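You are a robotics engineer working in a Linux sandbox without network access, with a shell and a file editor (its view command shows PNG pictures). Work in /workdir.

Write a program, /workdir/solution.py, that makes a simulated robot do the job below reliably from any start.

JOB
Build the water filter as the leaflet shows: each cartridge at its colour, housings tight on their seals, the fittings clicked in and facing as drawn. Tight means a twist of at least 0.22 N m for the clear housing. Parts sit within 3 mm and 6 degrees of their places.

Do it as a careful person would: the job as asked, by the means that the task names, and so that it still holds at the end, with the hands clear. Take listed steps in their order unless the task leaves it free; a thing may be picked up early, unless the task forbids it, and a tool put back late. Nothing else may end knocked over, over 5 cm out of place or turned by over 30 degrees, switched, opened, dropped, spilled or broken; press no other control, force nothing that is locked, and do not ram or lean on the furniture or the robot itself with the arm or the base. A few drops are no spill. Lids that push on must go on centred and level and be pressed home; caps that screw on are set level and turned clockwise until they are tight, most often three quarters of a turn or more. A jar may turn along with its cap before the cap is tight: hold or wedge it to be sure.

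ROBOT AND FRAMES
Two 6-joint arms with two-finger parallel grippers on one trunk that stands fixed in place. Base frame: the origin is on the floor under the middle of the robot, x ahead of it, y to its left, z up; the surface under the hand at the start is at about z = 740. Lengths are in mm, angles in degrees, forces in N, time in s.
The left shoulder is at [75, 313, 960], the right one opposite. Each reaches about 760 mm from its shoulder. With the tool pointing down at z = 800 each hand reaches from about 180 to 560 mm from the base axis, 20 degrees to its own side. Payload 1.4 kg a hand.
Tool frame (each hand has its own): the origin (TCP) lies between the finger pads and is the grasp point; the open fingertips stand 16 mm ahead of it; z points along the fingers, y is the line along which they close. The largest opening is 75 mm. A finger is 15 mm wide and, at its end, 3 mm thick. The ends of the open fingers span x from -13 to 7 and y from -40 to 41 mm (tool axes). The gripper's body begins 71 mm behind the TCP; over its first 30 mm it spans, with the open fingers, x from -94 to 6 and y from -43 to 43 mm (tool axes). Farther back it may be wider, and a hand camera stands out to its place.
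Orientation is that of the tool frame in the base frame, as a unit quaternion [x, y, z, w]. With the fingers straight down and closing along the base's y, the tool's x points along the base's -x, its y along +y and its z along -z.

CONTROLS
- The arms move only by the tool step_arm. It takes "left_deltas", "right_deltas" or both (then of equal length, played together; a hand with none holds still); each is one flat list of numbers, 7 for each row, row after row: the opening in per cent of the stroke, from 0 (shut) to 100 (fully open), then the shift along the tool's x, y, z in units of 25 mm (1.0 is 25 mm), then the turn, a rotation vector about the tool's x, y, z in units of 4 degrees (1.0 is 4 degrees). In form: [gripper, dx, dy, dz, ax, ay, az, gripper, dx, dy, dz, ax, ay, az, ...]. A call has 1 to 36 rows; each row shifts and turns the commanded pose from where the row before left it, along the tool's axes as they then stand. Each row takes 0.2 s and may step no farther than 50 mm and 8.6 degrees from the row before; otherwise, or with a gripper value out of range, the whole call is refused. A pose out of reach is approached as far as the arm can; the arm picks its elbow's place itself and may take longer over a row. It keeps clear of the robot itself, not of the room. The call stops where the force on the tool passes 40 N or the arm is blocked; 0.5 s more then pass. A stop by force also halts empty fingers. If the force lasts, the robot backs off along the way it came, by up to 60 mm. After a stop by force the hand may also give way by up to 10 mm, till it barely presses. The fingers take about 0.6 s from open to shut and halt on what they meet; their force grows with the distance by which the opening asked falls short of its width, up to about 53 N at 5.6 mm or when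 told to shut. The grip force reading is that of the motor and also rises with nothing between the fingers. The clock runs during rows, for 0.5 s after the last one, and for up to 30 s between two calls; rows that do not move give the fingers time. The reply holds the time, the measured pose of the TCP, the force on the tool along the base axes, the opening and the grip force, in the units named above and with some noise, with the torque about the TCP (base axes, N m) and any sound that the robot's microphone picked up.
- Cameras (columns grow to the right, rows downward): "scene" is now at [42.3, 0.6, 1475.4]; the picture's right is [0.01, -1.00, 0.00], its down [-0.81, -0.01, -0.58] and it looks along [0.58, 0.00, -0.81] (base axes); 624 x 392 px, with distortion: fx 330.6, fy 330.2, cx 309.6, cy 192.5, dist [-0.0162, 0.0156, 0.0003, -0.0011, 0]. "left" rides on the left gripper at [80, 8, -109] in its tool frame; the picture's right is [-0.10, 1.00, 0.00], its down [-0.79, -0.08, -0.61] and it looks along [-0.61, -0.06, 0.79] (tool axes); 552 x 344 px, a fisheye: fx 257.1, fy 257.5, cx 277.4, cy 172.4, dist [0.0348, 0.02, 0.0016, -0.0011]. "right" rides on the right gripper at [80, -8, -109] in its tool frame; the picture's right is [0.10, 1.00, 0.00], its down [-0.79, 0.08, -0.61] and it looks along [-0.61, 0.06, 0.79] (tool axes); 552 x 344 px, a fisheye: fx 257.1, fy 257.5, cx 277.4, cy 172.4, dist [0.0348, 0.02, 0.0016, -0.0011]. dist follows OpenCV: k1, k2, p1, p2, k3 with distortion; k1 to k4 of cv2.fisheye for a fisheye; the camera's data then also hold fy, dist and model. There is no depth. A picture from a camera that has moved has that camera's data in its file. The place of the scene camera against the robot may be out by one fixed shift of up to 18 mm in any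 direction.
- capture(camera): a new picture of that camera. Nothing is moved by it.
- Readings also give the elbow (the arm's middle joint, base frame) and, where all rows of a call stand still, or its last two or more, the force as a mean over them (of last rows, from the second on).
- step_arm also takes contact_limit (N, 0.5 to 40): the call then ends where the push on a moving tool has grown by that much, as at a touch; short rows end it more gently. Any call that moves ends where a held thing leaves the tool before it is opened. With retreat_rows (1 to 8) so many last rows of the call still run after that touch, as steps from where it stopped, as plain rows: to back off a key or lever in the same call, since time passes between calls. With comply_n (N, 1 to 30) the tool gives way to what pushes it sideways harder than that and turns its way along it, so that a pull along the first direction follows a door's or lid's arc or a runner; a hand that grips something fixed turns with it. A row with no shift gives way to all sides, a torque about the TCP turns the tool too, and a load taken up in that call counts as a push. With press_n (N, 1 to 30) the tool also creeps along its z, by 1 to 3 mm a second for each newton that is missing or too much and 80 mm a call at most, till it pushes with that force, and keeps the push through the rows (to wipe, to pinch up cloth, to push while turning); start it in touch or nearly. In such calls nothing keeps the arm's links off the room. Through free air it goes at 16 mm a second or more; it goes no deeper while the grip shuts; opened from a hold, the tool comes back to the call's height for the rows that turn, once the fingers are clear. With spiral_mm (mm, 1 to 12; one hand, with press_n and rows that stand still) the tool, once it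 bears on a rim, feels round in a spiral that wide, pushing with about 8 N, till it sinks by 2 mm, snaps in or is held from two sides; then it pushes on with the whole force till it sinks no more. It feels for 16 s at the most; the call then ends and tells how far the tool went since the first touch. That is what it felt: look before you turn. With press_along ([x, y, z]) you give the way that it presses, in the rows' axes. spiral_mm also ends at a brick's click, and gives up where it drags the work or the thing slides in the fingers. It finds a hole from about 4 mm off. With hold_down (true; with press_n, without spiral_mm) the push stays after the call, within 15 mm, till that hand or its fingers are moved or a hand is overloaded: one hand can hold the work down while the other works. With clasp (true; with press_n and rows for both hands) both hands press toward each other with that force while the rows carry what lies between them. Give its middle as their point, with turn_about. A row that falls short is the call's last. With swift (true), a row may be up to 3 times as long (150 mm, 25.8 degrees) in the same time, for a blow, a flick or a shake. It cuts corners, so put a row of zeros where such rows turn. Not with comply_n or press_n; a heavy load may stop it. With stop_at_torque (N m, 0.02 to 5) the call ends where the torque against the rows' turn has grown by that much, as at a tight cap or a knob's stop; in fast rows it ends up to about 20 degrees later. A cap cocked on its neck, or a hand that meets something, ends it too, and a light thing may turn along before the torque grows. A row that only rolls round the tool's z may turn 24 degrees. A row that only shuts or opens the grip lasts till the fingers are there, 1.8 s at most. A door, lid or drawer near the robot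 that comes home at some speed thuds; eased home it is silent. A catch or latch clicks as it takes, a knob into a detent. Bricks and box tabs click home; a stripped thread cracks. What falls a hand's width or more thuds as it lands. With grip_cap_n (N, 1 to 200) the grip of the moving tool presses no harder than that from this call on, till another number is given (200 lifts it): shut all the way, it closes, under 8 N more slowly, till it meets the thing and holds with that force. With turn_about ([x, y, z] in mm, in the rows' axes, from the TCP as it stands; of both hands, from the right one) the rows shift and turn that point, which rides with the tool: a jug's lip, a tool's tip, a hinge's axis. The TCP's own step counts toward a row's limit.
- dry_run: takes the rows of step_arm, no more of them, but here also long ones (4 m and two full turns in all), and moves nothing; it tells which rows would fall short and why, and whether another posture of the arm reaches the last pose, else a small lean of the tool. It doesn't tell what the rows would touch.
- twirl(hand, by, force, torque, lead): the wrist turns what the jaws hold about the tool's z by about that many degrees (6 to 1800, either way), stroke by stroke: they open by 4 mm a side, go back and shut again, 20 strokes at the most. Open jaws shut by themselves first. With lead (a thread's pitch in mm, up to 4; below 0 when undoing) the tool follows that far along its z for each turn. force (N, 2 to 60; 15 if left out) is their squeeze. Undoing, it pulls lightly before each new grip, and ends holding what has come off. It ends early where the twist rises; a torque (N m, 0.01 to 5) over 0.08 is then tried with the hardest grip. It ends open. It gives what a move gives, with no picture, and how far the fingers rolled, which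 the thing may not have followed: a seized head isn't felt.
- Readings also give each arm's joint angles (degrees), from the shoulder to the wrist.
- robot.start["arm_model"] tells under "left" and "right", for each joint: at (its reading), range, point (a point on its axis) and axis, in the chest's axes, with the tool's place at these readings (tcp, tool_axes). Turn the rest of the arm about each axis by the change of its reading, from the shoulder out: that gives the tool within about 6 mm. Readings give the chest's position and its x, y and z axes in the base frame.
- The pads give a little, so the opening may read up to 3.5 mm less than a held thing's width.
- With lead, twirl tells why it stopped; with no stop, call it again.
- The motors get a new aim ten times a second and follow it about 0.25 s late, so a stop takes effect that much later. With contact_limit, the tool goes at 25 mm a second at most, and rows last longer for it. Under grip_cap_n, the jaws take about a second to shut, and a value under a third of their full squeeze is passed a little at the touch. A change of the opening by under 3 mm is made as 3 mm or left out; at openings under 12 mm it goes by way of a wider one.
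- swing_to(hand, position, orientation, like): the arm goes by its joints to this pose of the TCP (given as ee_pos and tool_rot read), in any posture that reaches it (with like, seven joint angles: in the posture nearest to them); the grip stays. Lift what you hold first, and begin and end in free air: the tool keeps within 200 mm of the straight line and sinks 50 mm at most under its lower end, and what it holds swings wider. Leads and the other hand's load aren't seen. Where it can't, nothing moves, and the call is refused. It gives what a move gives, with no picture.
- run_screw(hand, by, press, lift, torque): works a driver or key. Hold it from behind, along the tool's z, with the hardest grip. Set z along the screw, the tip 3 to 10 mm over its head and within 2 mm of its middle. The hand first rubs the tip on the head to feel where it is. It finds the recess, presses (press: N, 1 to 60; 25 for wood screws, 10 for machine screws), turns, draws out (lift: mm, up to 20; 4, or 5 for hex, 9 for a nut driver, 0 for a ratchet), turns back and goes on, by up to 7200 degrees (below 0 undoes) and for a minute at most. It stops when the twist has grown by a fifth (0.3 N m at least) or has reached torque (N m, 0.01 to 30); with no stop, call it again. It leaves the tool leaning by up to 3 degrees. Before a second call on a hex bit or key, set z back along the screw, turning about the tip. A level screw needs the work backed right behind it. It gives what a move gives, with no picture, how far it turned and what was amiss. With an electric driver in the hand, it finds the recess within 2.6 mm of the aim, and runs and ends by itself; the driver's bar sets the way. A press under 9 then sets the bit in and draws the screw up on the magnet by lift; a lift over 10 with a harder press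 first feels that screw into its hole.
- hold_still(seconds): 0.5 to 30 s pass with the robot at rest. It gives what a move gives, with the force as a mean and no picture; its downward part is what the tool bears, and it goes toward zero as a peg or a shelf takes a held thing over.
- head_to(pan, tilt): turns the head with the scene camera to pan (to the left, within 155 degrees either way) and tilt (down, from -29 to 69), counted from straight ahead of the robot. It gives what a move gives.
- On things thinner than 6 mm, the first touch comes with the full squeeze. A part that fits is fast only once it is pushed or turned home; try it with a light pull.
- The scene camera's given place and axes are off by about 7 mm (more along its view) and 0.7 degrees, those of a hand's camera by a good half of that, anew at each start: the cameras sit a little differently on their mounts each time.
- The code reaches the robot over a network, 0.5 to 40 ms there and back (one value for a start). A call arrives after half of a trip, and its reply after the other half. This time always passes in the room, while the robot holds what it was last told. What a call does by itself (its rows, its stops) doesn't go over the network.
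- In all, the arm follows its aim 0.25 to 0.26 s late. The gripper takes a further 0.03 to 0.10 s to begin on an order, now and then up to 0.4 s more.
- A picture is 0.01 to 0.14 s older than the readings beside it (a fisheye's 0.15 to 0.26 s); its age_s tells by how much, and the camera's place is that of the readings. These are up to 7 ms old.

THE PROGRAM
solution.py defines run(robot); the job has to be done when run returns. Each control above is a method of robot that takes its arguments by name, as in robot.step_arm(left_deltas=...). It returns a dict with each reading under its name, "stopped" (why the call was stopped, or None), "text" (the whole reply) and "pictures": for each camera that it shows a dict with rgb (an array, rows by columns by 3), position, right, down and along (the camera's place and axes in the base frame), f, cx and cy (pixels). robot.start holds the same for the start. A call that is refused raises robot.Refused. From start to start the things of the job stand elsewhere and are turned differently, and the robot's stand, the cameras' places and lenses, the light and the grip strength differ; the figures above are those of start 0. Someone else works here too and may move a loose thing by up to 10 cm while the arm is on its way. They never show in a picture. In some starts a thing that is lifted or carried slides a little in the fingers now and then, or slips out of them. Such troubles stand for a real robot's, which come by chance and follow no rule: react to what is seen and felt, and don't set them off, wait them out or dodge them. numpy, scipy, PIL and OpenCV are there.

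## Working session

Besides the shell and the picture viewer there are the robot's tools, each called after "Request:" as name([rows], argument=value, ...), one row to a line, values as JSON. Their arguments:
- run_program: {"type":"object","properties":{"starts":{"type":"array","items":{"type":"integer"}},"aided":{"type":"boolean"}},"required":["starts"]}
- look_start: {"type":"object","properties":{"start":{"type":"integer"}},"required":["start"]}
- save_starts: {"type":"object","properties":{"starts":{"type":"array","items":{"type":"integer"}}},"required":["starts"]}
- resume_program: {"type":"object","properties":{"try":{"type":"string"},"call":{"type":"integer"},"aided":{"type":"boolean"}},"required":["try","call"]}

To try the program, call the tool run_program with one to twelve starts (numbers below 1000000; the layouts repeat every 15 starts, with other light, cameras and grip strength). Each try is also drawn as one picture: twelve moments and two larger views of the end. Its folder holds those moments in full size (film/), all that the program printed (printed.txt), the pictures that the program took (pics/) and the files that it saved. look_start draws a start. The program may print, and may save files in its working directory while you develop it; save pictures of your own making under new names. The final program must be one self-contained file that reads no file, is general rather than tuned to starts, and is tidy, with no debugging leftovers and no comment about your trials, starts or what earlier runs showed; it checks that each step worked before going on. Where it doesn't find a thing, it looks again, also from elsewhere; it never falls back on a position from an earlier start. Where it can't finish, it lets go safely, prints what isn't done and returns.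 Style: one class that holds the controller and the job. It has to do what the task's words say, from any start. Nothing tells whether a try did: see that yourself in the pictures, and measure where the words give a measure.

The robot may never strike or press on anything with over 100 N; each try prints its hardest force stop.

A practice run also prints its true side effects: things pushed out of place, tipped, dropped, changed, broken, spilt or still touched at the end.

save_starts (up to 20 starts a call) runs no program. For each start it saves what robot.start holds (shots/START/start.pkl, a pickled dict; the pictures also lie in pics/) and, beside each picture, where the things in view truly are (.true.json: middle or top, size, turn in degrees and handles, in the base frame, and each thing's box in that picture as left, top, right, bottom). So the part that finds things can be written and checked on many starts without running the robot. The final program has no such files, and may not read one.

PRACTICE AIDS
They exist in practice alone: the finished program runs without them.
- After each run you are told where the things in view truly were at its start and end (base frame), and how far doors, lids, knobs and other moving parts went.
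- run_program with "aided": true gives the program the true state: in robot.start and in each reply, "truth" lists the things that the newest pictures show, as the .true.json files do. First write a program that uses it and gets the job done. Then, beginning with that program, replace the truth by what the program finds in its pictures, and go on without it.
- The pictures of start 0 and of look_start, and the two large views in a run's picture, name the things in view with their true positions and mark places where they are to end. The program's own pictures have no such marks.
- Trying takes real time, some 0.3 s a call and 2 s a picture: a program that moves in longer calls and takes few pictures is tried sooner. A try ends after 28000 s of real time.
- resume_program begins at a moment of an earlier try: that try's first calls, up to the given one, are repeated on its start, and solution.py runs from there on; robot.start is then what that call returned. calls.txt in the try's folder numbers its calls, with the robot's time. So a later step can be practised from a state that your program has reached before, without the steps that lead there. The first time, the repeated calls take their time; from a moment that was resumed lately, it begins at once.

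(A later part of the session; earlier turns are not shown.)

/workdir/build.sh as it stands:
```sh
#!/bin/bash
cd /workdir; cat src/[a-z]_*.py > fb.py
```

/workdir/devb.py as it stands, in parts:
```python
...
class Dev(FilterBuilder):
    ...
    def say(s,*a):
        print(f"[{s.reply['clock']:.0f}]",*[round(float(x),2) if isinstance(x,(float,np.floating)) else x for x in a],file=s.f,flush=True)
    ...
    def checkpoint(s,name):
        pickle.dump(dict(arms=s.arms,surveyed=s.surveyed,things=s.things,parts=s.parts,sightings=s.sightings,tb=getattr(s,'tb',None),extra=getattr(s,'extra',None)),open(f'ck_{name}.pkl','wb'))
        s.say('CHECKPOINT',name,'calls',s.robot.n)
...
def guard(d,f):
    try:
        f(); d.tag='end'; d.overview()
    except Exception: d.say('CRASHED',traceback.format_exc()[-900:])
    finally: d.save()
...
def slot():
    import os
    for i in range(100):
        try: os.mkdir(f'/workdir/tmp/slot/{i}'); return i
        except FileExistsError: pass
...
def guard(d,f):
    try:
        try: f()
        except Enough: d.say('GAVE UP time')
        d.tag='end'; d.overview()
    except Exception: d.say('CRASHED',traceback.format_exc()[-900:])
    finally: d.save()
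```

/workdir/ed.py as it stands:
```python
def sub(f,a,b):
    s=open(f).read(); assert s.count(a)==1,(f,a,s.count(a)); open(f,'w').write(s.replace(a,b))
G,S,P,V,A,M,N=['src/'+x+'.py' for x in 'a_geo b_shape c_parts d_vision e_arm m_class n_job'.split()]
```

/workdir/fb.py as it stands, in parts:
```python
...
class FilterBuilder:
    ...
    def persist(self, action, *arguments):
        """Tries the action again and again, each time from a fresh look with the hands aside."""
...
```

```bash
cd /workdir && sed -n 1,360p src/n_job.py
```

```text
    def colour_of(self, views, T):
        """The colour of a cartridge at this pose."""
        colours = []
        for view in views:
            pixels = project(view, carry(T, spaced(20 * UP, 85 * UP, 12)))
            colours += list(sample(view.rgb, pixels[None])[0][in_sight(view, pixels)])
        r, g, b = np.median(colours, 0) + 5 if colours else (0, 0, 0)
        return "orange" if r > 1.9 * g else "black" if g < 55 else "white"

    def find(self, kind, views, poses, span, doubted=()):
        """The best seen part of this kind that is not known yet and lies like one of these poses, or None."""
        guesses = [T for view in views[-3:] for T in scan(view, kind.model, poses, span, 2.5, min(6 + 2 * len(poses), 40))]
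        fits = [fit(views, kind.model, T, leeway(kind, T, 4, 2 + 2 * fallen(T), 5, 8), (4, 3, 2, 2)) for T in guesses]

        def merit(found):
            doubts = sum(np.linalg.norm(carry(found.pose, middle(kind)) - spot) < 12 for spot in doubted)
            return found.hits * found.share / (1 + doubts)

        for found in sorted(fits, key=merit, reverse=True):
            centre = carry(found.pose, middle(kind))
            taken = any(np.linalg.norm(carry(part.pose, middle(part.kind))[:2] - centre[:2]) < 15
                        for part in self.parts if part.state == "loose" or part.state == "set" and part.kind.name == kind.name)
            if found.share < .35 or found.count < 40 or taken:
                continue
            if "cartridge" not in kind.name or self.colour_of(views, found.pose) in kind.name:
                self.say("found", kind.name, found.share, found.count, centre, tilt(found.pose))
                return found.pose
        return None

    def take_stock(self, views):
        """Finds each step's part on its board; one that does not show there counts as lost."""
        self.parts = []
        for name, _ in STEPS:
            kind = KINDS[name]
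            board = self.things[kind.hand]
            poses = [board @ upright(0, 0, kind.rest, yaw) @ pose(turn=(0, kind.droop, 0))
                     for yaw in ((0,) if kind.round else (-15, 0, 15))]
            T = self.find(kind, views[kind.hand], poses, 170)
            part = Record(kind=kind, pose=board, state="lost", home=None, doubted=[], turned=0)
            if T is not None:
                part.pose, part.state, part.home = T, "loose", inverse(board) @ settled(kind, T)
            self.parts.append(part)

    def attitudes(self, kind, x, y):
        """The poses in which a part may have come to rest about that place."""
        ground = max(self.ground((x, y, 0))[1], TABLE + 6)
        levels = {ground, TABLE + kind.rest, TABLE + HOLDER_TOP}
        if ground > TABLE + HOLDER_TOP:
            levels = {TABLE, ground, TABLE + NECK_TOP}
        poses = [upright(x, y, z, yaw) @ pose(turn=(0, kind.droop, 0))
                 for z in levels for yaw in range(0, 1 if kind.round else 360, 15)]
        step = 6 if np.ptp(kind.model[:, 2]) > 80 else 15
        return poses + [lying(kind, x, y, ground, yaw, roll) for roll in kind.rolls for yaw in range(0, 360, step)]

    def without_known(self, view):
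        """The picture with the outlines of all known things left out."""
        known = [(FIXTURES[name], T) for name, T in self.things.items()]
        known += [(part.kind.model, part.pose) for part in self.parts if part.state != "lost"]
        cover = view.hidden.astype(np.uint8)
        for pixel in np.concatenate([measure(view, model, T, 2).pixels for model, T in known]).round().astype(int):
            cv2.circle(cover, pixel.tolist(), 5, 1, -1)
        return Record(**{**vars(view), "hidden": cover > 0})

    def seek(self, arm, part):
        """Looks for a lost part around where it last was, then around its board and around the base."""
        kind, last = part.kind, part.pose[:3, 3]
        for x, y in (last[:2], self.things[arm.name][:2, 3], self.things["base"][:2, 3]):
            views, name = [], self.fixture_near(upright(x, y, TABLE))
            for ahead, turn in ((100, 0), (-100, -20), (0, 20)):
                with suppress(Unreachable, Stopped):
                    view = self.inspect(arm, np.array([x + ahead, y, TABLE + 20]), turn * arm.side, 320)
                    view.camera = self.things[name] @ inverse(self.landmark(view, name)) @ view.camera
                    views.append(self.without_known(view))
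            T = self.find(kind, views, self.attitudes(kind, x, y), 190, part.doubted)
            if T is not None:
                if "cartridge" in kind.name and fallen(T) and T[:2, 2] @ (carry(T, middle(kind)) - last)[:2] < 0:
                    T = T @ pose(2 * middle(kind), (180, 0, 0))    # its ends look alike, but it falls away from its foot
                part.pose, part.state = T, "loose"
                part.doubted.append(carry(T, middle(kind)))
                return
        raise Trouble(f"the {kind.name} is not to be found")

    def fixture_near(self, T):
        return min(SIZES, key=lambda name: np.max(np.abs(carry(inverse(self.things[name]), T[:3, 3])) - SIZES[name]
                                                  - 1000 * UP))

    def landmark(self, view, name, held=None):
        """The pose of the base or a board as this picture shows it; if too little shows, the pose known so far."""
        T, model = self.things[name], FIXTURES[name]
        view.solids = self.solids() + (stand(held.pose, held.kind.solids) if held else [])
        if name == "base":
            model = np.concatenate([model, *(put(inverse(T) @ part.pose, part.kind.model) for part in self.parts
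                                             if part.state == "set" and "cartridge" in part.kind.name)])
        play = lever(T[:3, 3] - view.camera[:3, 3]) * (2.5, 2.5, 2, .4, .4, .4)
        found = fit([view], model, T, play @ play.T + np.diag([2, 2, 0, 0, 0, .3]), (8, 6, 4, 3, 2, 2))
        self.say("landmark", name, found.share, found.count, gap(T, found.pose))
        view.drawn = (model, found.pose)
        if found.count > 60 and found.share < .3:
            raise Trouble(f"the {name if name == 'base' else name + ' board'} is not where it was")
        return found.pose if found.count > 15 and found.share > .35 else T

    def lies_flat(self, part):
        """Whether the part lies on its side with nothing but the table under it."""
        return abs(tilt(part.pose) - 90) < 15 and all(self.ground(p)[0] is None for p in carry(part.pose, bulk(part.kind)))

    def locate(self, part, views):
        """Refines a loose part's pose from these pictures, as the last one sees it."""
        kind, view, flat = part.kind, views[-1], not part.kind.round and self.lies_flat(part)
        name = self.fixture_near(part.pose)
        view.bias = self.landmark(view, name) @ inverse(self.things[name])
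        change = view.bias @ inverse(views[0].bias)
        part.pose, views[0].camera = change @ part.pose, change @ views[0].camera
        if flat:
            part.pose = lying(kind, *carry(part.pose, middle(kind))[:2], TABLE, heading(part.pose[:3, 0]),
                              90 * np.sign(part.pose[2, 1]))
        spread = leeway(kind, part.pose, 3, 1.5, .5 if flat else 4, 4)
        span, yaws = (21, (-10, -5, 0, 5, 10)) if fallen(part.pose) else (9, (0,))
        view.solids = self.solids(part)
        guess = self.search(view, kind.model, part.pose, span, 1.5, yaws, spread, 2 + len(yaws)).pose
        guesses = [guess] + [nudge(T, (0, 0, 0, 0, 0, yaw)) for T in (guess, part.pose) for yaw in range(-6, 7, 3)
                             if not (kind.round or fallen(T))]
        found = max((fit(views, kind.model, T, spread, (3, 2, 2), part.pose) for T in guesses), key=lambda f: f.hits)
        share = fit([view], kind.model, found.pose, spread, (2, 2)).share
        self.say("locate", kind.name, share, gap(part.pose, found.pose), tilt(found.pose))
        self.show(view, [(kind.model, found.pose), view.drawn], "locate")
        if share < .36:
            part.state = "lost"
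            raise Trouble(f"the {kind.name} is not where it was")
        part.pose = found.pose

    def check_hold(self, arm, view):
        """Makes sure that the hand has its part, and sees how it sits there."""
        part, kind, tool = arm.held, arm.held.kind, self.tool(arm)
        part.pose = tool @ part.in_hand
        if not self.holds(arm):
            raise Trouble(f"the {kind.name} is not in the hand")
        if arm.width < kind.width - 6:    # a squashed seal
            return
        model = np.r_[kind.model, kind.stem]
        about_grip = lever(part.pose[:3, 3] - carry(part.pose, kind.grip))
        play = about_grip @ np.kron(np.eye(2), tool[:3, :3]) * (1.5, .6, 1.5, .7, 1.5, .7)
        found = fit([view], model, part.pose, play @ play.T, (4, 3, 2, 2))
        ahead = unit(tool[:3, 2] * (1, 1, 0))
        ways = np.c_[np.r_[-UP, 0, 0, 0], np.r_[ahead, 0, 0, 0], about_grip[:, 3:] @ np.c_[tool[:3, 1], ahead]]
        slid = found
        for slides in (product(range(0, 25, 3), (-3, 0, 3), range(-10, 11, 5), (0,)),
                       product((0,), (0,), (0,), (-9, -6, -3, 3, 6, 9))):
            tries = [fit([view], model, nudge(slid.pose, ways @ by), play @ play.T, (3, 2)) for by in slides]
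            slid = max(slid, *tries, key=lambda f: f.hits)
        if slid.hits > 1.25 * found.hits + 4:
            self.say("slid", found.share, slid.share)
            play = np.c_[play, ways * (8, 1, 5, 4)]
            found = fit([view], model, slid.pose, play @ play.T, (3, 2, 2, 2), part.pose)
        self.say("in hand", found.share, found.count, gap(part.pose, found.pose), arm.width)
        self.show(view, [(model, found.pose)], "held")
        part.pose, part.in_hand = found.pose, inverse(tool) @ found.pose

    def check_set(self, arm, part, place):
        """Looks at the part on its place. Returns its pose and its seat."""
        kind, view = part.kind, self.look(arm)
        base = self.landmark(view, "base")
        seat = base @ place
        view.solids = self.solids(part)
        lies, spread = [seat], (1.5, 1.5, 2, 1, 1, .01 if kind.round else 3)
        if kind.name == "seal":
            view.solids += stand(base, BASE_SOLIDS)
            lies += [seat @ upright(0, 0, 0, yaw) @ pose(at, (0, angle, 0)) for yaw in range(0, 360, 45)
                     for at, angle in (((0, 0, 6), 13), ((3, 0, 8), 18), ((3, 0, 14), 0))]
            spread = (1.5, 1.5, 1, 2, 2, .01)
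        elif kind.name == "housing":
            lies += [shifted(seat, z * UP) for z in (-THREAD_DEPTH, THREAD_DEPTH)]
        elif not kind.round:
            lies += [seat @ upright(0, 0, 0, yaw) for yaw in (-12, -9, -6, -3, 3, 6, 9, 12)]
        found = max((fit([view], kind.model, T, spread, (4, 3, 2, 2)) for T in lies), key=lambda f: f.hits * f.share)
        self.say("stands", found.share, found.count, gap(seat, found.pose))
        self.show(view, [(kind.model, found.pose), view.drawn], "after")
        if found.share < .3:
            part.state = "lost"
            raise Trouble(f"the {kind.name} is not on its place")
        return found.pose, seat

    # ------------------------------------------------------------ taking

    def holds(self, arm):
        kind = arm.held.kind
        return arm.held.state == "held" and -kind.squash < arm.width - kind.width < 5

    def hold_pose(self, kind, T, yaw, pitch):
        """The tool's pose for holding a part that stands at T; only a round one leaves the yaw free."""
        if kind.round and not fallen(T):
            T = pose(carry(T, kind.grip) - kind.grip)
        return self.grip_pose(kind, T, yaw - heading(T[:3, 0]) if kind.round else 90, pitch)

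    def grip_pose(self, kind, T, facing, pitch):
        """The tool's pose for holding a part at T, with facing and pitch in the part's own frame."""
        tool = T @ tool_at(kind.grip, facing, pitch) @ pose((0, 0, -kind.depth))
        return shifted(tool, max(0, -self.headroom(tool, kind.gape)) * UP)

    def headroom(self, tool, gape):
        """How far the fingertips are from the ground."""
        tips = carry(tool, [corner + (0, y, 0) for corner in FINGER_EDGE[1:3] for y in (-gape / 2, gape / 2)])
        return min(tip[2] - self.ground(tip)[1] for tip in tips)

    def backed_off(self, tool, by=50):
        return shifted(tool @ pose((0, 0, -by)), .2 * by * UP)

    def room_for(self, part, gape, tools):
        """How far the open hand stays from other things; its fingertips need only be free."""
        points = np.array([carry(tool, gripper_points(gape)) for tool in tools])
        tips = gripper_points(gape)[:, 2] > -11
        if self.clearance(points[:, tips].reshape(-1, 3) + 5 * UP, part) < 3:
            return 0
        return self.clearance(points[:, ~tips].reshape(-1, 3), part)

    def best_yaw(self, arm, part, T, pitch, rise):
        """The best way to face a part at T with the hand at this pitch, and its cost."""
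        ahead, options = heading(T[:3, 3] - arm.points[0]), []
        for turn in range(-56, 57, 8) if part.kind.round else (0,):
            tool = self.hold_pose(part.kind, T, ahead + turn, pitch)
            poses = [self.backed_off(tool), self.backed_off(tool, 25), tool, shifted(tool, rise * UP)]
            room = self.room_for(part, part.kind.gape, poses)
            if room > 2:
                options.append((abs(turn) / 10 + max(0, 15 - room) ** 2 / 8, ahead + turn, poses))
        for bent, extra in ((58, 0), (50, 3), (38, 8)):
            for cost, yaw, poses in sorted(options, key=lambda option: option[0]):
                if self.reaches(arm, poses, bent):
                    return cost + extra, yaw
        return np.inf, None

    def plan(self, arm, part, goal):
        """How the hand is to hold the part where it is and at its goal, or at a stop on the way there."""
        kind, options = part.kind, []
        if kind is FALLEN["seal"]:
            return self.pinch(arm, part)
        if tilt(part.pose) < 35 and kind.round or not fallen(part.pose):
            T = settled(kind, part.pose)
            for i, pitch in enumerate(kind.pitches):
                there, put_yaw = self.best_yaw(arm, part, goal, pitch, kind.entry + 22)
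                here, pick_yaw = self.best_yaw(arm, part, T, pitch, 40) if there < np.inf else (np.inf, 0)
                if here < np.inf:
                    hold = inverse(T) @ self.hold_pose(kind, T, pick_yaw, pitch)
                    options.append(Record(cost=here + there + i, hold=hold, pitch=pitch, yaw=put_yaw, stop=None))
        return min(options, key=lambda option: option.cost) if options else self.detour(arm, part)

    def suits(self, arm, part, tool):
        """Whether the hand can take or leave the part at this pose of the tool."""
        poses = [self.backed_off(tool), tool, shifted(tool, 40 * UP)]
        return tool[2, 2] < -.3 and self.room_for(part, part.kind.gape, poses) > 2 and self.reaches(arm, poses, 45)

    def stops(self, arm, part):
        """Where a part that the hand cannot take as it is may be put down, the most helpful first."""
        kind, T = part.kind, part.pose
        turns = sorted(range(-165, 181, 15), key=abs)
        spots = [(x, y * arm.side, heading((x, y * arm.side) - arm.points[0, :2]) + turn)
                 for turn in turns for x, y in FREE_SPOTS]

        def vacant(stop):
            return self.clearance(carry(stop, bulk(kind)) + 12 * UP, part) > 10

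        if kind.round:
            yield from filter(vacant, (upright(x, y, TABLE, yaw - 90) for x, y, yaw in spots))
        elif part.home is not None and (self.lies_flat(part) or not fallen(T)):
            home = self.things[arm.name] @ part.home
            off = 999 if fallen(T) else abs(wrap(heading(T[:3, 0]) - heading(home[:3, 0])))
            yield from (home @ upright(0, 0, 0, turn) for turn in turns if abs(turn) < max(off - 20, 1))
        side, roll = 1 if kind.round or T[2, 1] < 0 else -1, kind.rolls[0]
        for x, y, yaw in spots if fallen(T) else ():
            stop = lying(kind, x, y, TABLE, yaw - 90 * side, roll * side)
            raising = self.grip_pose(kind, stop, 90 * side, max(-roll - 30, kind.least_pitch))
            if vacant(stop) and self.suits(arm, part, raising):
                yield stop

    def detour(self, arm, part):
        """A hold and a stop that bring the part nearer to standing as drawn."""
        kind = part.kind
        if kind.round:
            upward = (UP + .05 * unit(arm.points[0] - part.pose[:3, 3])) @ part.pose[:3, :3]
            part.pose = part.pose @ upright(0, 0, 0, heading(upward) + 90)
        T = settled(kind, part.pose)
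        tools = [self.grip_pose(kind, T, facing, pitch) for facing in (90, -90) for pitch in range(-175, 181, 5)
                 if abs(pitch) >= kind.least_pitch]
        tools = [tool for tool in tools if self.suits(arm, part, tool)]
        for stop in self.stops(arm, part):
            for here, there in sorted(((tool, stop @ inverse(T) @ tool) for tool in tools),
                                      key=lambda pair: max(pair[0][2, 2], pair[1][2, 2])):
                between_them = [shifted(nudge(here, gap(here, there) * share), 60 * UP) for share in (0, .5, 1)]
                if self.suits(arm, part, there) and self.reaches(arm, between_them):
                    return Record(hold=inverse(T) @ here, yaw=None, stop=stop)
        raise Unreachable(f"the {kind.name} cannot be reached")

    def pinch(self, arm, part):
        """A hold on the lowest free piece of a fallen seal's wall, and its bar as the stop."""
        kind, options, lie = part.kind, [], settled(part.kind, part.pose)
        ahead = heading(lie[:3, 3] - arm.points[0])
        for turn, side, pitch in product(range(-60, 61, 15), (90, -90), (5, 20, 35)) if part.home is not None else ():
            T = lie @ upright(0, 0, 0, ahead + turn + side - heading(lie[:3, 0]))
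            spot, bar = carry(T, kind.grip), (self.things[arm.name] @ part.home)[:3, 3]
            tool = tool_at(spot, ahead + turn, pitch) @ pose((0, 0, -kind.depth))
            tool = shifted(tool, -self.headroom(tool, kind.gape) * UP)
            way = Record(hold=inverse(T) @ tool, yaw=None, stop=upright(*bar, heading(bar - arm.points[0]) + side))
            height = spot[2] - self.ground(spot)[1]
            if height > -2 and min(self.room_for(part, gape, [tool]) for gape in (kind.width, kind.gape + 14)) > 2:
                options.append((height + abs(turn) / 20 + pitch / 5, T, way))
        for _, T, way in sorted(options, key=lambda option: option[0]):
            if self.suits(arm, part, T @ way.hold) and self.reaches(arm, [way.stop @ way.hold], 45):
                part.pose = T
                return way
        raise Unreachable("the seal cannot be reached")

    def grasp(self, arm, part, goal):
        """Closes the hand on the part, in a way that suits its goal too."""
        kind = KINDS[part.kind.name]
        arm.opening = kind.gape
        views = [self.inspect(arm, carry(part.pose, middle(kind) if fallen(part.pose) else kind.solids[0][3] / 2 * UP))]
        self.locate(part, views)
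        if fallen(part.pose) or kind.name == "seal" and part.pose[2, 3] < self.ground(part.pose[:3, 3])[1] + 4:
            kind = FALLEN[kind.name]
        part.kind, arm.opening = kind, kind.gape
        way = part.way = self.plan(arm, part, goal)
        self.say("plan", kind.name, "lean", tilt(part.pose @ way.hold @ pose(turn=(180, 0, 0))), way.yaw,
                 way.stop is not None and (way.stop[:3, 3].round(), round(tilt(way.stop)), heading(way.stop[:3, 0]).round()))
        self.travel(arm, self.backed_off(part.pose @ way.hold))
        self.locate(part, views + [self.look(arm)])
        T = settled(kind, part.pose)
        tool, spot = T @ way.hold, carry(T, kind.grip)
        low = kind is FALLEN["seal"] or fallen(T) and spot[2] - self.ground(spot)[1] < 14
        if low:
            tool = shifted(tool, (7 - self.headroom(tool, kind.gape)) * UP)
        self.move(arm, self.backed_off(tool, 10), step=12)
        self.move(arm, tool, step=5)
        miss = self.settle(arm, tool, .7)
        if miss > 4:
            raise Trouble(f"the hand does not get to the {kind.name}")
        if low:
            self.move(arm, shifted(tool, -10 * UP), step=1.3, rest=1)
        self.grip(arm, 0, kind.squeeze)
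        self.say("gripped", miss, gap(tool, self.tool(arm)), arm.width, self.reply[arm.name + "_finger_force"])
        part.origin, part.in_hand, part.state, arm.held = T, inverse(self.tool(arm)) @ T, "held", part
        part.in_hand[1, 3] -= carry(part.in_hand, kind.grip)[1]
        self.send(arm, [arm.joints])
        if not self.holds(arm):
            raise Trouble(f"the hand has missed the {kind.name}")
        part.doubted = []

    def lift(self, arm):
        self.move(arm, shifted(self.tool(arm), 32 * UP), step=4)
        self.check_hold(arm, self.look(arm))

    # ------------------------------------------------------------ putting

    def tool_for(self, arm, T):
        """The tool's pose that brings the held part to T."""
        part = arm.held
        tool = T @ inverse(part.in_hand)
        if part.kind.round and part.way.yaw is not None:
            tool = T @ upright(0, 0, 0, wrap(part.way.yaw + 90 - heading(tool[:3, 1]))) @ inverse(part.in_hand)
        return tool

    def height(self, arm, seat):
```

```bash
cd /workdir && sed -n 361,700p src/n_job.py
```

```text
        """How high the held part is over the seat."""
        return (self.tool(arm) @ arm.held.in_hand)[2, 3] - seat[2, 3]

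    def aim_at(self, arm, goal):
        """Looks at the held part and at what is under it. Returns the part's seat: its goal as seen from here."""
        view, name = self.look(arm), self.fixture_near(goal)
        self.check_hold(arm, view)
        seat = self.landmark(view, name, arm.held) @ inverse(self.things[name]) @ goal
        self.show(view, [view.drawn, (arm.held.kind.model, arm.held.pose)], "hover")
        return seat

    def bring(self, arm, goal):
        """Carries the held part to just over its goal. Returns its seat."""
        kind = arm.held.kind
        self.travel(arm, self.tool_for(arm, shifted(goal, (kind.entry + 26) * UP)))
        if kind.name == "seal":
            self.move(arm, self.tool_for(arm, shifted(goal, 21 * UP)), step=4, rest=3)
        else:
            self.check_hold(arm, self.look(arm))
            self.move(arm, self.tool_for(arm, shifted(goal, (kind.entry + 13) * UP)), step=6)
        return self.aim_at(arm, goal)

    def sink(self, arm, line, depth):
        """Lets the held part straight down from the tool pose line. Tells whether it got that deep."""
        for down in (*np.arange(6, depth, 4), depth + 2):
            self.move(arm, shifted(line, -down * UP), step=1.3, rest=1)
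            if self.tool(arm)[2, 3] > line[2, 3] - down + 3.5:
                break
        for push in (0, *arm.held.kind.pushes):
            if push:
                self.follow(arm, [self.tool(arm)], push=push, rest=2)
            short = depth - (line[2, 3] - self.tool(arm)[2, 3]) + FLEX * push
            self.say("  sink", push, short, gap(line, self.tool(arm))[:2], self.F(arm), self.tr(arm.held.kind.name))
            if short < 3:
                return np.linalg.norm(gap(line, self.tool(arm))[:2]) < 8
        return False

    def lower(self, arm, goal):
        """Lets the held part down on its goal, feeling about for the way in where it lands on a rim."""
        kind, seat = arm.held.kind, self.bring(arm, goal)
        axes = upright(0, 0, 0, heading(self.tool(arm)[:3, 2]))
        for hop in HOPS:
            line = self.tool_for(arm, shifted(seat, carry(axes, (*np.multiply(hop, kind.hop), kind.entry + 3))))
            self.move(arm, line, step=4)
            miss = self.settle(arm, line, .25 * kind.hop, 2, arm.held.in_hand[:3, 3])
            self.say("over", hop, miss, self.height(arm, seat) - kind.entry, self.tr(kind.name))
            if self.sink(arm, line, min(kind.entry, 14) + 3):
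                break
            self.send(arm, [arm.joints])
            self.move(arm, shifted(self.tool(arm), (kind.entry + 7 - self.height(arm, seat)) * UP), step=3)
            seat = self.aim_at(arm, goal)
        else:
            raise Trouble(f"the {kind.name} does not go on")
        if kind.entry > 30:
            line = self.tool_for(arm, shifted(seat, 12 * UP))
            self.move(arm, line, step=6)
            self.settle(arm, line, .8, 3, arm.held.in_hand[:3, 3], 5)
            self.sink(arm, line, 12)
        self.follow(arm, [self.tool(arm)], push=3, rest=2)
        self.say("seated", self.height(arm, seat), self.F(arm), self.tr(kind.name))
        if self.height(arm, seat) > 7:
            raise Trouble(f"the {kind.name} does not go all the way down")

    def put_down(self, arm, T):
        """Leaves the held part loose at T, in its holder or on a level top."""
        if arm.held.kind.round or fallen(T):
            self.travel(arm, self.tool_for(arm, shifted(T, 35 * UP)))
            line = self.tool_for(arm, shifted(self.aim_at(arm, T), 12 * UP))
            self.move(arm, line, step=6)
            self.settle(arm, line, 1, 3, arm.held.in_hand[:3, 3], 5)
            self.sink(arm, line, 12)
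        else:
            self.lower(arm, T)
            T = T @ pose((0, 0, 7), (0, arm.held.kind.droop, 0)) @ pose((0, 0, -7))
        self.let_go(arm, T, "loose")

    def lay_seal(self, arm, goal):
        """Works the held seal down over its neck."""
        seat = self.bring(arm, goal)
        start = np.clip(self.height(arm, seat), 13, 18)
        self.settle(arm, self.tool_for(arm, shifted(seat, start * UP)), .6, 2.5, arm.held.in_hand[:3, 3], 5)
        self.say("over", gap(seat, self.tool(arm) @ arm.held.in_hand), self.tr("seal"))
        self.follow(arm, [self.tool_for(arm, shifted(seat, z * UP)) for z in np.linspace(start, 4.5, 19)], sway=.55)
        self.move(arm, self.tool_for(arm, shifted(seat, 4 * UP)), rest=1)

    def ease_seal(self, arm, part, T, seat):
        """Draws the edge of a seal that rests on its neck outwards, then presses both its sides down."""
        circle = carry(T, 25.2 * spokes(72) + 4 * UP)
        spot = circle[np.argmin(np.linalg.norm((circle - seat[:3, 3])[:, :2], axis=1) - .3 * circle[:, 2])]
        outward = unit((spot - seat[:3, 3]) * (1, 1, 0))
        if np.linalg.norm(gap(seat, T)[:2]) > 1.2 or tilt(T) > 15:
            self.stroke(arm, part.way, 0, spot - outward, -3 * UP, 7 * outward - 5 * UP)
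        self.stroke(arm, part.way, 47, carry(seat, 12 * UP), -11 * UP)
        arm.opening = part.kind.gape
        self.move(arm, self.backed_off(self.hold_pose(part.kind, seat, part.way.yaw, part.way.pitch)), step=10, rest=2)

    def stroke(self, arm, way, opening, spot, *shifts):
        """Sets the fingertips, so far open, down on the spot and leads them to these shifts from it."""
        tool = tool_at(spot, way.yaw, way.pitch) @ pose(-FINGERTIP)
        self.grip(arm, opening)
        self.move(arm, shifted(tool, 25 * UP), step=12)
        self.move(arm, shifted(tool, 4 * UP), step=5)
        self.settle(arm, shifted(tool, 4 * UP), .7, 2, FINGERTIP)
        self.move(arm, *(shifted(tool, by) for by in shifts), step=1.2, rest=1)
        self.say("stroked", self.tr("seal"), self.F(arm))
        self.move(arm, shifted(self.tool(arm), 25 * UP), step=8)

    def click_home(self, arm):
        """Pushes the held fitting down harder and harder. Tells whether it was heard to click."""
        tool = self.tool(arm)
        with suppress(Stopped):
            for force in range(8, 37, 4):
                if "snap" not in self.heard:
                    self.follow(arm, [tool], push=force, rest=2)
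                    self.say("push", force, gap(tool, self.tool(arm)), self.F(arm), self.tr(arm.held.kind.name), self.heard)
        self.send(arm, [arm.joints], rest=1)
        return "snap" in self.heard

    def let_go(self, arm, T, state):
        part = arm.held
        self.grip(arm, part.kind.gape)
        part.pose, part.state, arm.held = T, state, None
        self.move(arm, self.backed_off(self.tool(arm)), step=12)

    # ------------------------------------------------------------ screwing

    def strokes_for(self, part):
        """The hand, pitch and range of yaw that give the longest stroke about a housing's axis."""
        options = []
        for arm, pitch in product(self.arms.values(), (30, 37, 44, 51)):
            ahead, run = heading(part.pose[:3, 3] - arm.points[0]), []
            for yaw in ahead + np.arange(-50, 51, 10):
                tool = self.hold_pose(KNOB, part.pose, yaw, pitch)
                poses = [tool, self.backed_off(tool, 30)]
                run = run + [yaw] if self.reaches(arm, poses, 55) and self.room_for(part, KNOB.gape, poses) > 9 else []
                if len(run) > 3:
                    options.append((len(run) - pitch / 20 + (arm.name == "right"), arm, pitch, run[-1], run[0]))
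        if not options:
            raise Trouble("no hand can turn the housing")
        return max(options, key=lambda option: option[0])[1:]

    def twist(self, arm, poses):
        """Turns the held knob through these poses. Tells whether the twist ended it."""
        try:
            self.follow(arm, poses, push=3, rest=1, stop_at_torque=TIGHT_TORQUE)
        except Stopped as why:
            if "torque" not in str(why):
                raise
            return True
        return False

    def screw_tight(self, part):
        """Turns the housing clockwise by its knob until it is tight twice running. Returns the hand that did it."""
        arm, pitch, first, last = self.strokes_for(part)
        self.say("strokes", arm.name, pitch, first, last)
        self.clear_way(arm)
        arm.opening = KNOB.gape

        def at(yaw, lift=0):
            return shifted(self.hold_pose(KNOB, part.pose, yaw, pitch), lift * UP)

        def yaw_now():
            return first + wrap(heading(self.tool(arm)[:3, 1]) - 90 - first)

        self.locate(part, [self.inspect(arm, carry(part.pose, 90 * UP))])
        self.travel(arm, self.backed_off(at(first), 30))
        top = part.pose[2, 3] + THREAD_DEPTH * min(part.turned / THREAD_TURN, 1)
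        tight, most = 0, part.turned + 2 * THREAD_TURN
        while tight < 2:
            if part.turned > most:
                raise Trouble("the housing does not get tight")
            self.move(arm, at(first), step=5)
            miss = self.settle(arm, at(first), 1.2, 2)
            self.grip(arm, 0)
            self.say("regrip", miss, gap(at(first), self.tool(arm)), arm.width, self.tr("housing"))
            if abs(arm.width - KNOB.width) > 4:
                raise Trouble("the housing's knob is not in the hand")
            while tight < 2 and yaw_now() > last + 10:
                begin = yaw_now()
                stopped = self.twist(arm, [at(yaw) for yaw in np.arange(begin - 4, min(last, begin - 17), -4)])
                tight = 0 if not stopped else 2 if tight and begin - yaw_now() < 8 else 1
                part.turned += max(begin - yaw_now(), 20 * (not stopped))
                self.say("stroke", begin - yaw_now(), part.turned, tight, self.tr("housing"), self.M(arm), self.heard)
                if not stopped:
                    break
            part.pose[2, 3] = top - THREAD_DEPTH * min(part.turned / THREAD_TURN, 1)
            self.send(arm, [arm.joints])
            self.grip(arm, KNOB.gape)
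            if tight < 2:
                self.follow(arm, [at(yaw, 6) for yaw in np.linspace(yaw_now(), first, 15)])
        self.move(arm, self.backed_off(self.tool(arm)), step=12)
        return arm

    # ------------------------------------------------------------ the job

    def clear_way(self, arm):
        """Takes the other hand aside."""
        for other in self.arms.values():
            if other is not arm and self.tool(other)[1, 3] * other.side < 400:
                self.park(other)

    def put_on(self, arm, part, goal):
        """Takes the part from wherever it is to its goal and leaves it there."""
        kind = part.kind
        for _ in range(5):
            in_socket = False
            if part.state == "loose":
                self.grasp(arm, part, goal)
                in_socket = kind.clicks and part.way.stop is None and np.linalg.norm(gap(part.pose, goal)[:3]) < 5
                if not in_socket:
                    self.lift(arm)
            if part.way.stop is None:
                break
            self.put_down(arm, part.way.stop)
        else:
            raise Trouble(f"the {kind.name} cannot be set up again")
        if kind.name == "seal":
            self.lay_seal(arm, goal)
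        elif in_socket:
            self.move(arm, self.tool_for(arm, upright(*part.pose[:3, 3], heading(goal[:3, 0]))), turn=1)
        else:
            self.lower(arm, goal)
        if kind.clicks and not self.click_home(arm):
            self.let_go(arm, goal, "loose")
            raise Trouble(f"the {kind.name} does not click")
        self.let_go(arm, goal, "set")

    def install(self, part, place):
        """Does what is left of one step of the leaflet, and checks it."""
        kind, arm, goal = KINDS[part.kind.name], self.arms[part.kind.hand], self.things["base"] @ place
        self.clear_way(arm)
        if part.state == "lost":
            self.seek(arm, part)
            if kind.name == "seal" and np.linalg.norm(gap(part.pose, goal)[:2]) < 15:    # it hangs on its neck
                part.kind, part.pose, part.state = kind, goal, "set"
                part.way = self.plan(arm, part, goal)
        if part.state == "set":
            arm.opening = kind.gape
            self.travel(arm, self.backed_off(self.hold_pose(kind, part.pose, part.way.yaw, part.way.pitch)))
        else:
            self.put_on(arm, part, goal)
        T, seat = self.check_set(arm, part, place)
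        if kind.name == "seal":
            for _ in range(2):
                if T[2, 3] - seat[2, 3] > 3.5 or tilt(T) > 8:
                    self.ease_seal(arm, part, T, seat)
                    T, seat = self.check_set(arm, part, place)
        elif kind.name == "housing" and self.screw:
            T, seat = self.check_set(self.screw_tight(part), part, place @ pose(-THREAD_DEPTH * UP))
        elif not kind.round and abs(gap(seat, T)[5]) > 4.5:
            self.inspect(arm, carry(T, middle(kind)))
            T, seat = self.check_set(arm, part, place)
        if T[2, 3] - seat[2, 3] > 4.5 and part.turned < .75 * THREAD_TURN:
            raise Trouble(f"the {kind.name} is not all the way down")
        if not kind.round and abs(gap(seat, T)[5]) > 5.5:
            part.pose, part.state = T, "loose"
            raise Trouble(f"the {kind.name} does not face as drawn")
        self.say("DONE", kind.name, self.tr(kind.name), self.heard)

    def withdraw(self, arm):
        """Takes the hand up and aside, with its part if it still has it."""
        self.relax(arm)
        self.send(arm, [], rest=3)
        part = arm.held
        if part and not self.holds(arm):
            part.pose, part.state, arm.held = self.tool(arm) @ part.in_hand, "lost", None
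            self.grip(arm, part.kind.gape)
        elif not part and arm.opening < 50:
            self.grip(arm, KNOB.gape)
        tool = self.tool(arm)
        self.move(arm, self.highest(arm, tool, min(tool[2, 3] + 120, TABLE + 260), bent=20, slack=0), step=8)
        self.park(arm)

    def persist(self, action, *arguments):
        """Tries the action again and again, each time from a fresh look with the hands aside."""
        for attempt in range(TRIES):
            try:
                if attempt:
                    for arm in self.arms.values():
                        self.withdraw(arm)
                    self.survey()
                return action(*arguments)
            except (Trouble, self.robot.Refused) as why:
                trouble = Trouble(why)
                self.say("TROUBLE", why)
        raise trouble

    def finish(self):
        """Puts a part that is still held back where it was taken, and the hands aside."""
        for arm in self.arms.values():
            if arm.held and self.holds(arm):
                arm.held.way.yaw = None
                self.put_down(arm, arm.held.origin)
            self.withdraw(arm)

    def next_part(self, name):
        """The part of this kind to take next: the one nearest to the middle."""
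        return min((part for part in self.parts if part.kind.name == name and part.state != "set"),
                   key=lambda part: (part.state == "lost", abs(part.pose[1, 3])))

    def build(self):
        """Works through the leaflet. A part that gives trouble waits for the others of its step."""
        todo = list(STEPS)
        try:
            self.persist(self.get_bearings)
            self.checkpoint("s0")
            for step, last_chance in product(LEAFLET, (False, True)):
                for name, place in [item for item in step if item in todo]:
                    try:
                        self.heard = ""
                        self.persist(self.install, self.next_part(name), pose(place))
                        todo.remove((name, place))
                        self.checkpoint(f"s{len(STEPS) - len(todo)}")
                    except Trouble:
                        if last_chance:
                            raise
                        self.persist(self.finish)
        except Trouble as why:
            print(f"Stopped because {why}. Not done: {', '.join(name for name, _ in todo)}.")
        try:
            self.persist(self.finish)
        except Trouble as why:
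            print(f"The hands are not clear because {why}.")
```

```bash
cd /workdir && python - <<'E'
from ed import *
sub(N,"if height > -2 and","if height > -5 and")
E
./build.sh; mkdir -p tmp/src_050; cp src/* tmp/src_050/
cat > tmp/exp50.py <<'E'
import sys; sys.path.insert(0,'/workdir')
from devb import *
import random
def job(d):
    rnd=random.Random(int(d.robot.start['left_ee_pos'][0]*100)); u=rnd.uniform; g=slot()%4
    d.cap=760; fb.TRIES=3; d.say('GROUP',g); d.persist(d.get_bearings); d.checkpoint('s0')
    d.trial(0,(u(10,40),0,0,u(36,62)))
    d.trial(1,(u(10,40),0,0,u(12,70)))
    if g==0: d.trial(3,(u(10,30),0,40,u(100,200)))
    else: d.trial(2,(u(10,40),0,0,u(12,230)))
    d.persist(d.finish)
def run(robot):
    d=Dev(robot); guard(d,lambda:job(d))
E
cp tmp/exp50.py solution.py; rm -rf tmp/slot; mkdir tmp/slot; cat lg.sh
```

```text
#!/bin/bash
# condensed log of a try
sed -e 's/np\.float64//g; s/np\.int64//g; s/array//g; s/  */ /g' runs/$1/out.txt | grep -E "${2:-FELL|TROUBLE|found|plan|PUT DOWN|GAVE UP|CRASHED|DONE|Error}" | cut -c1-${3:-150}
```

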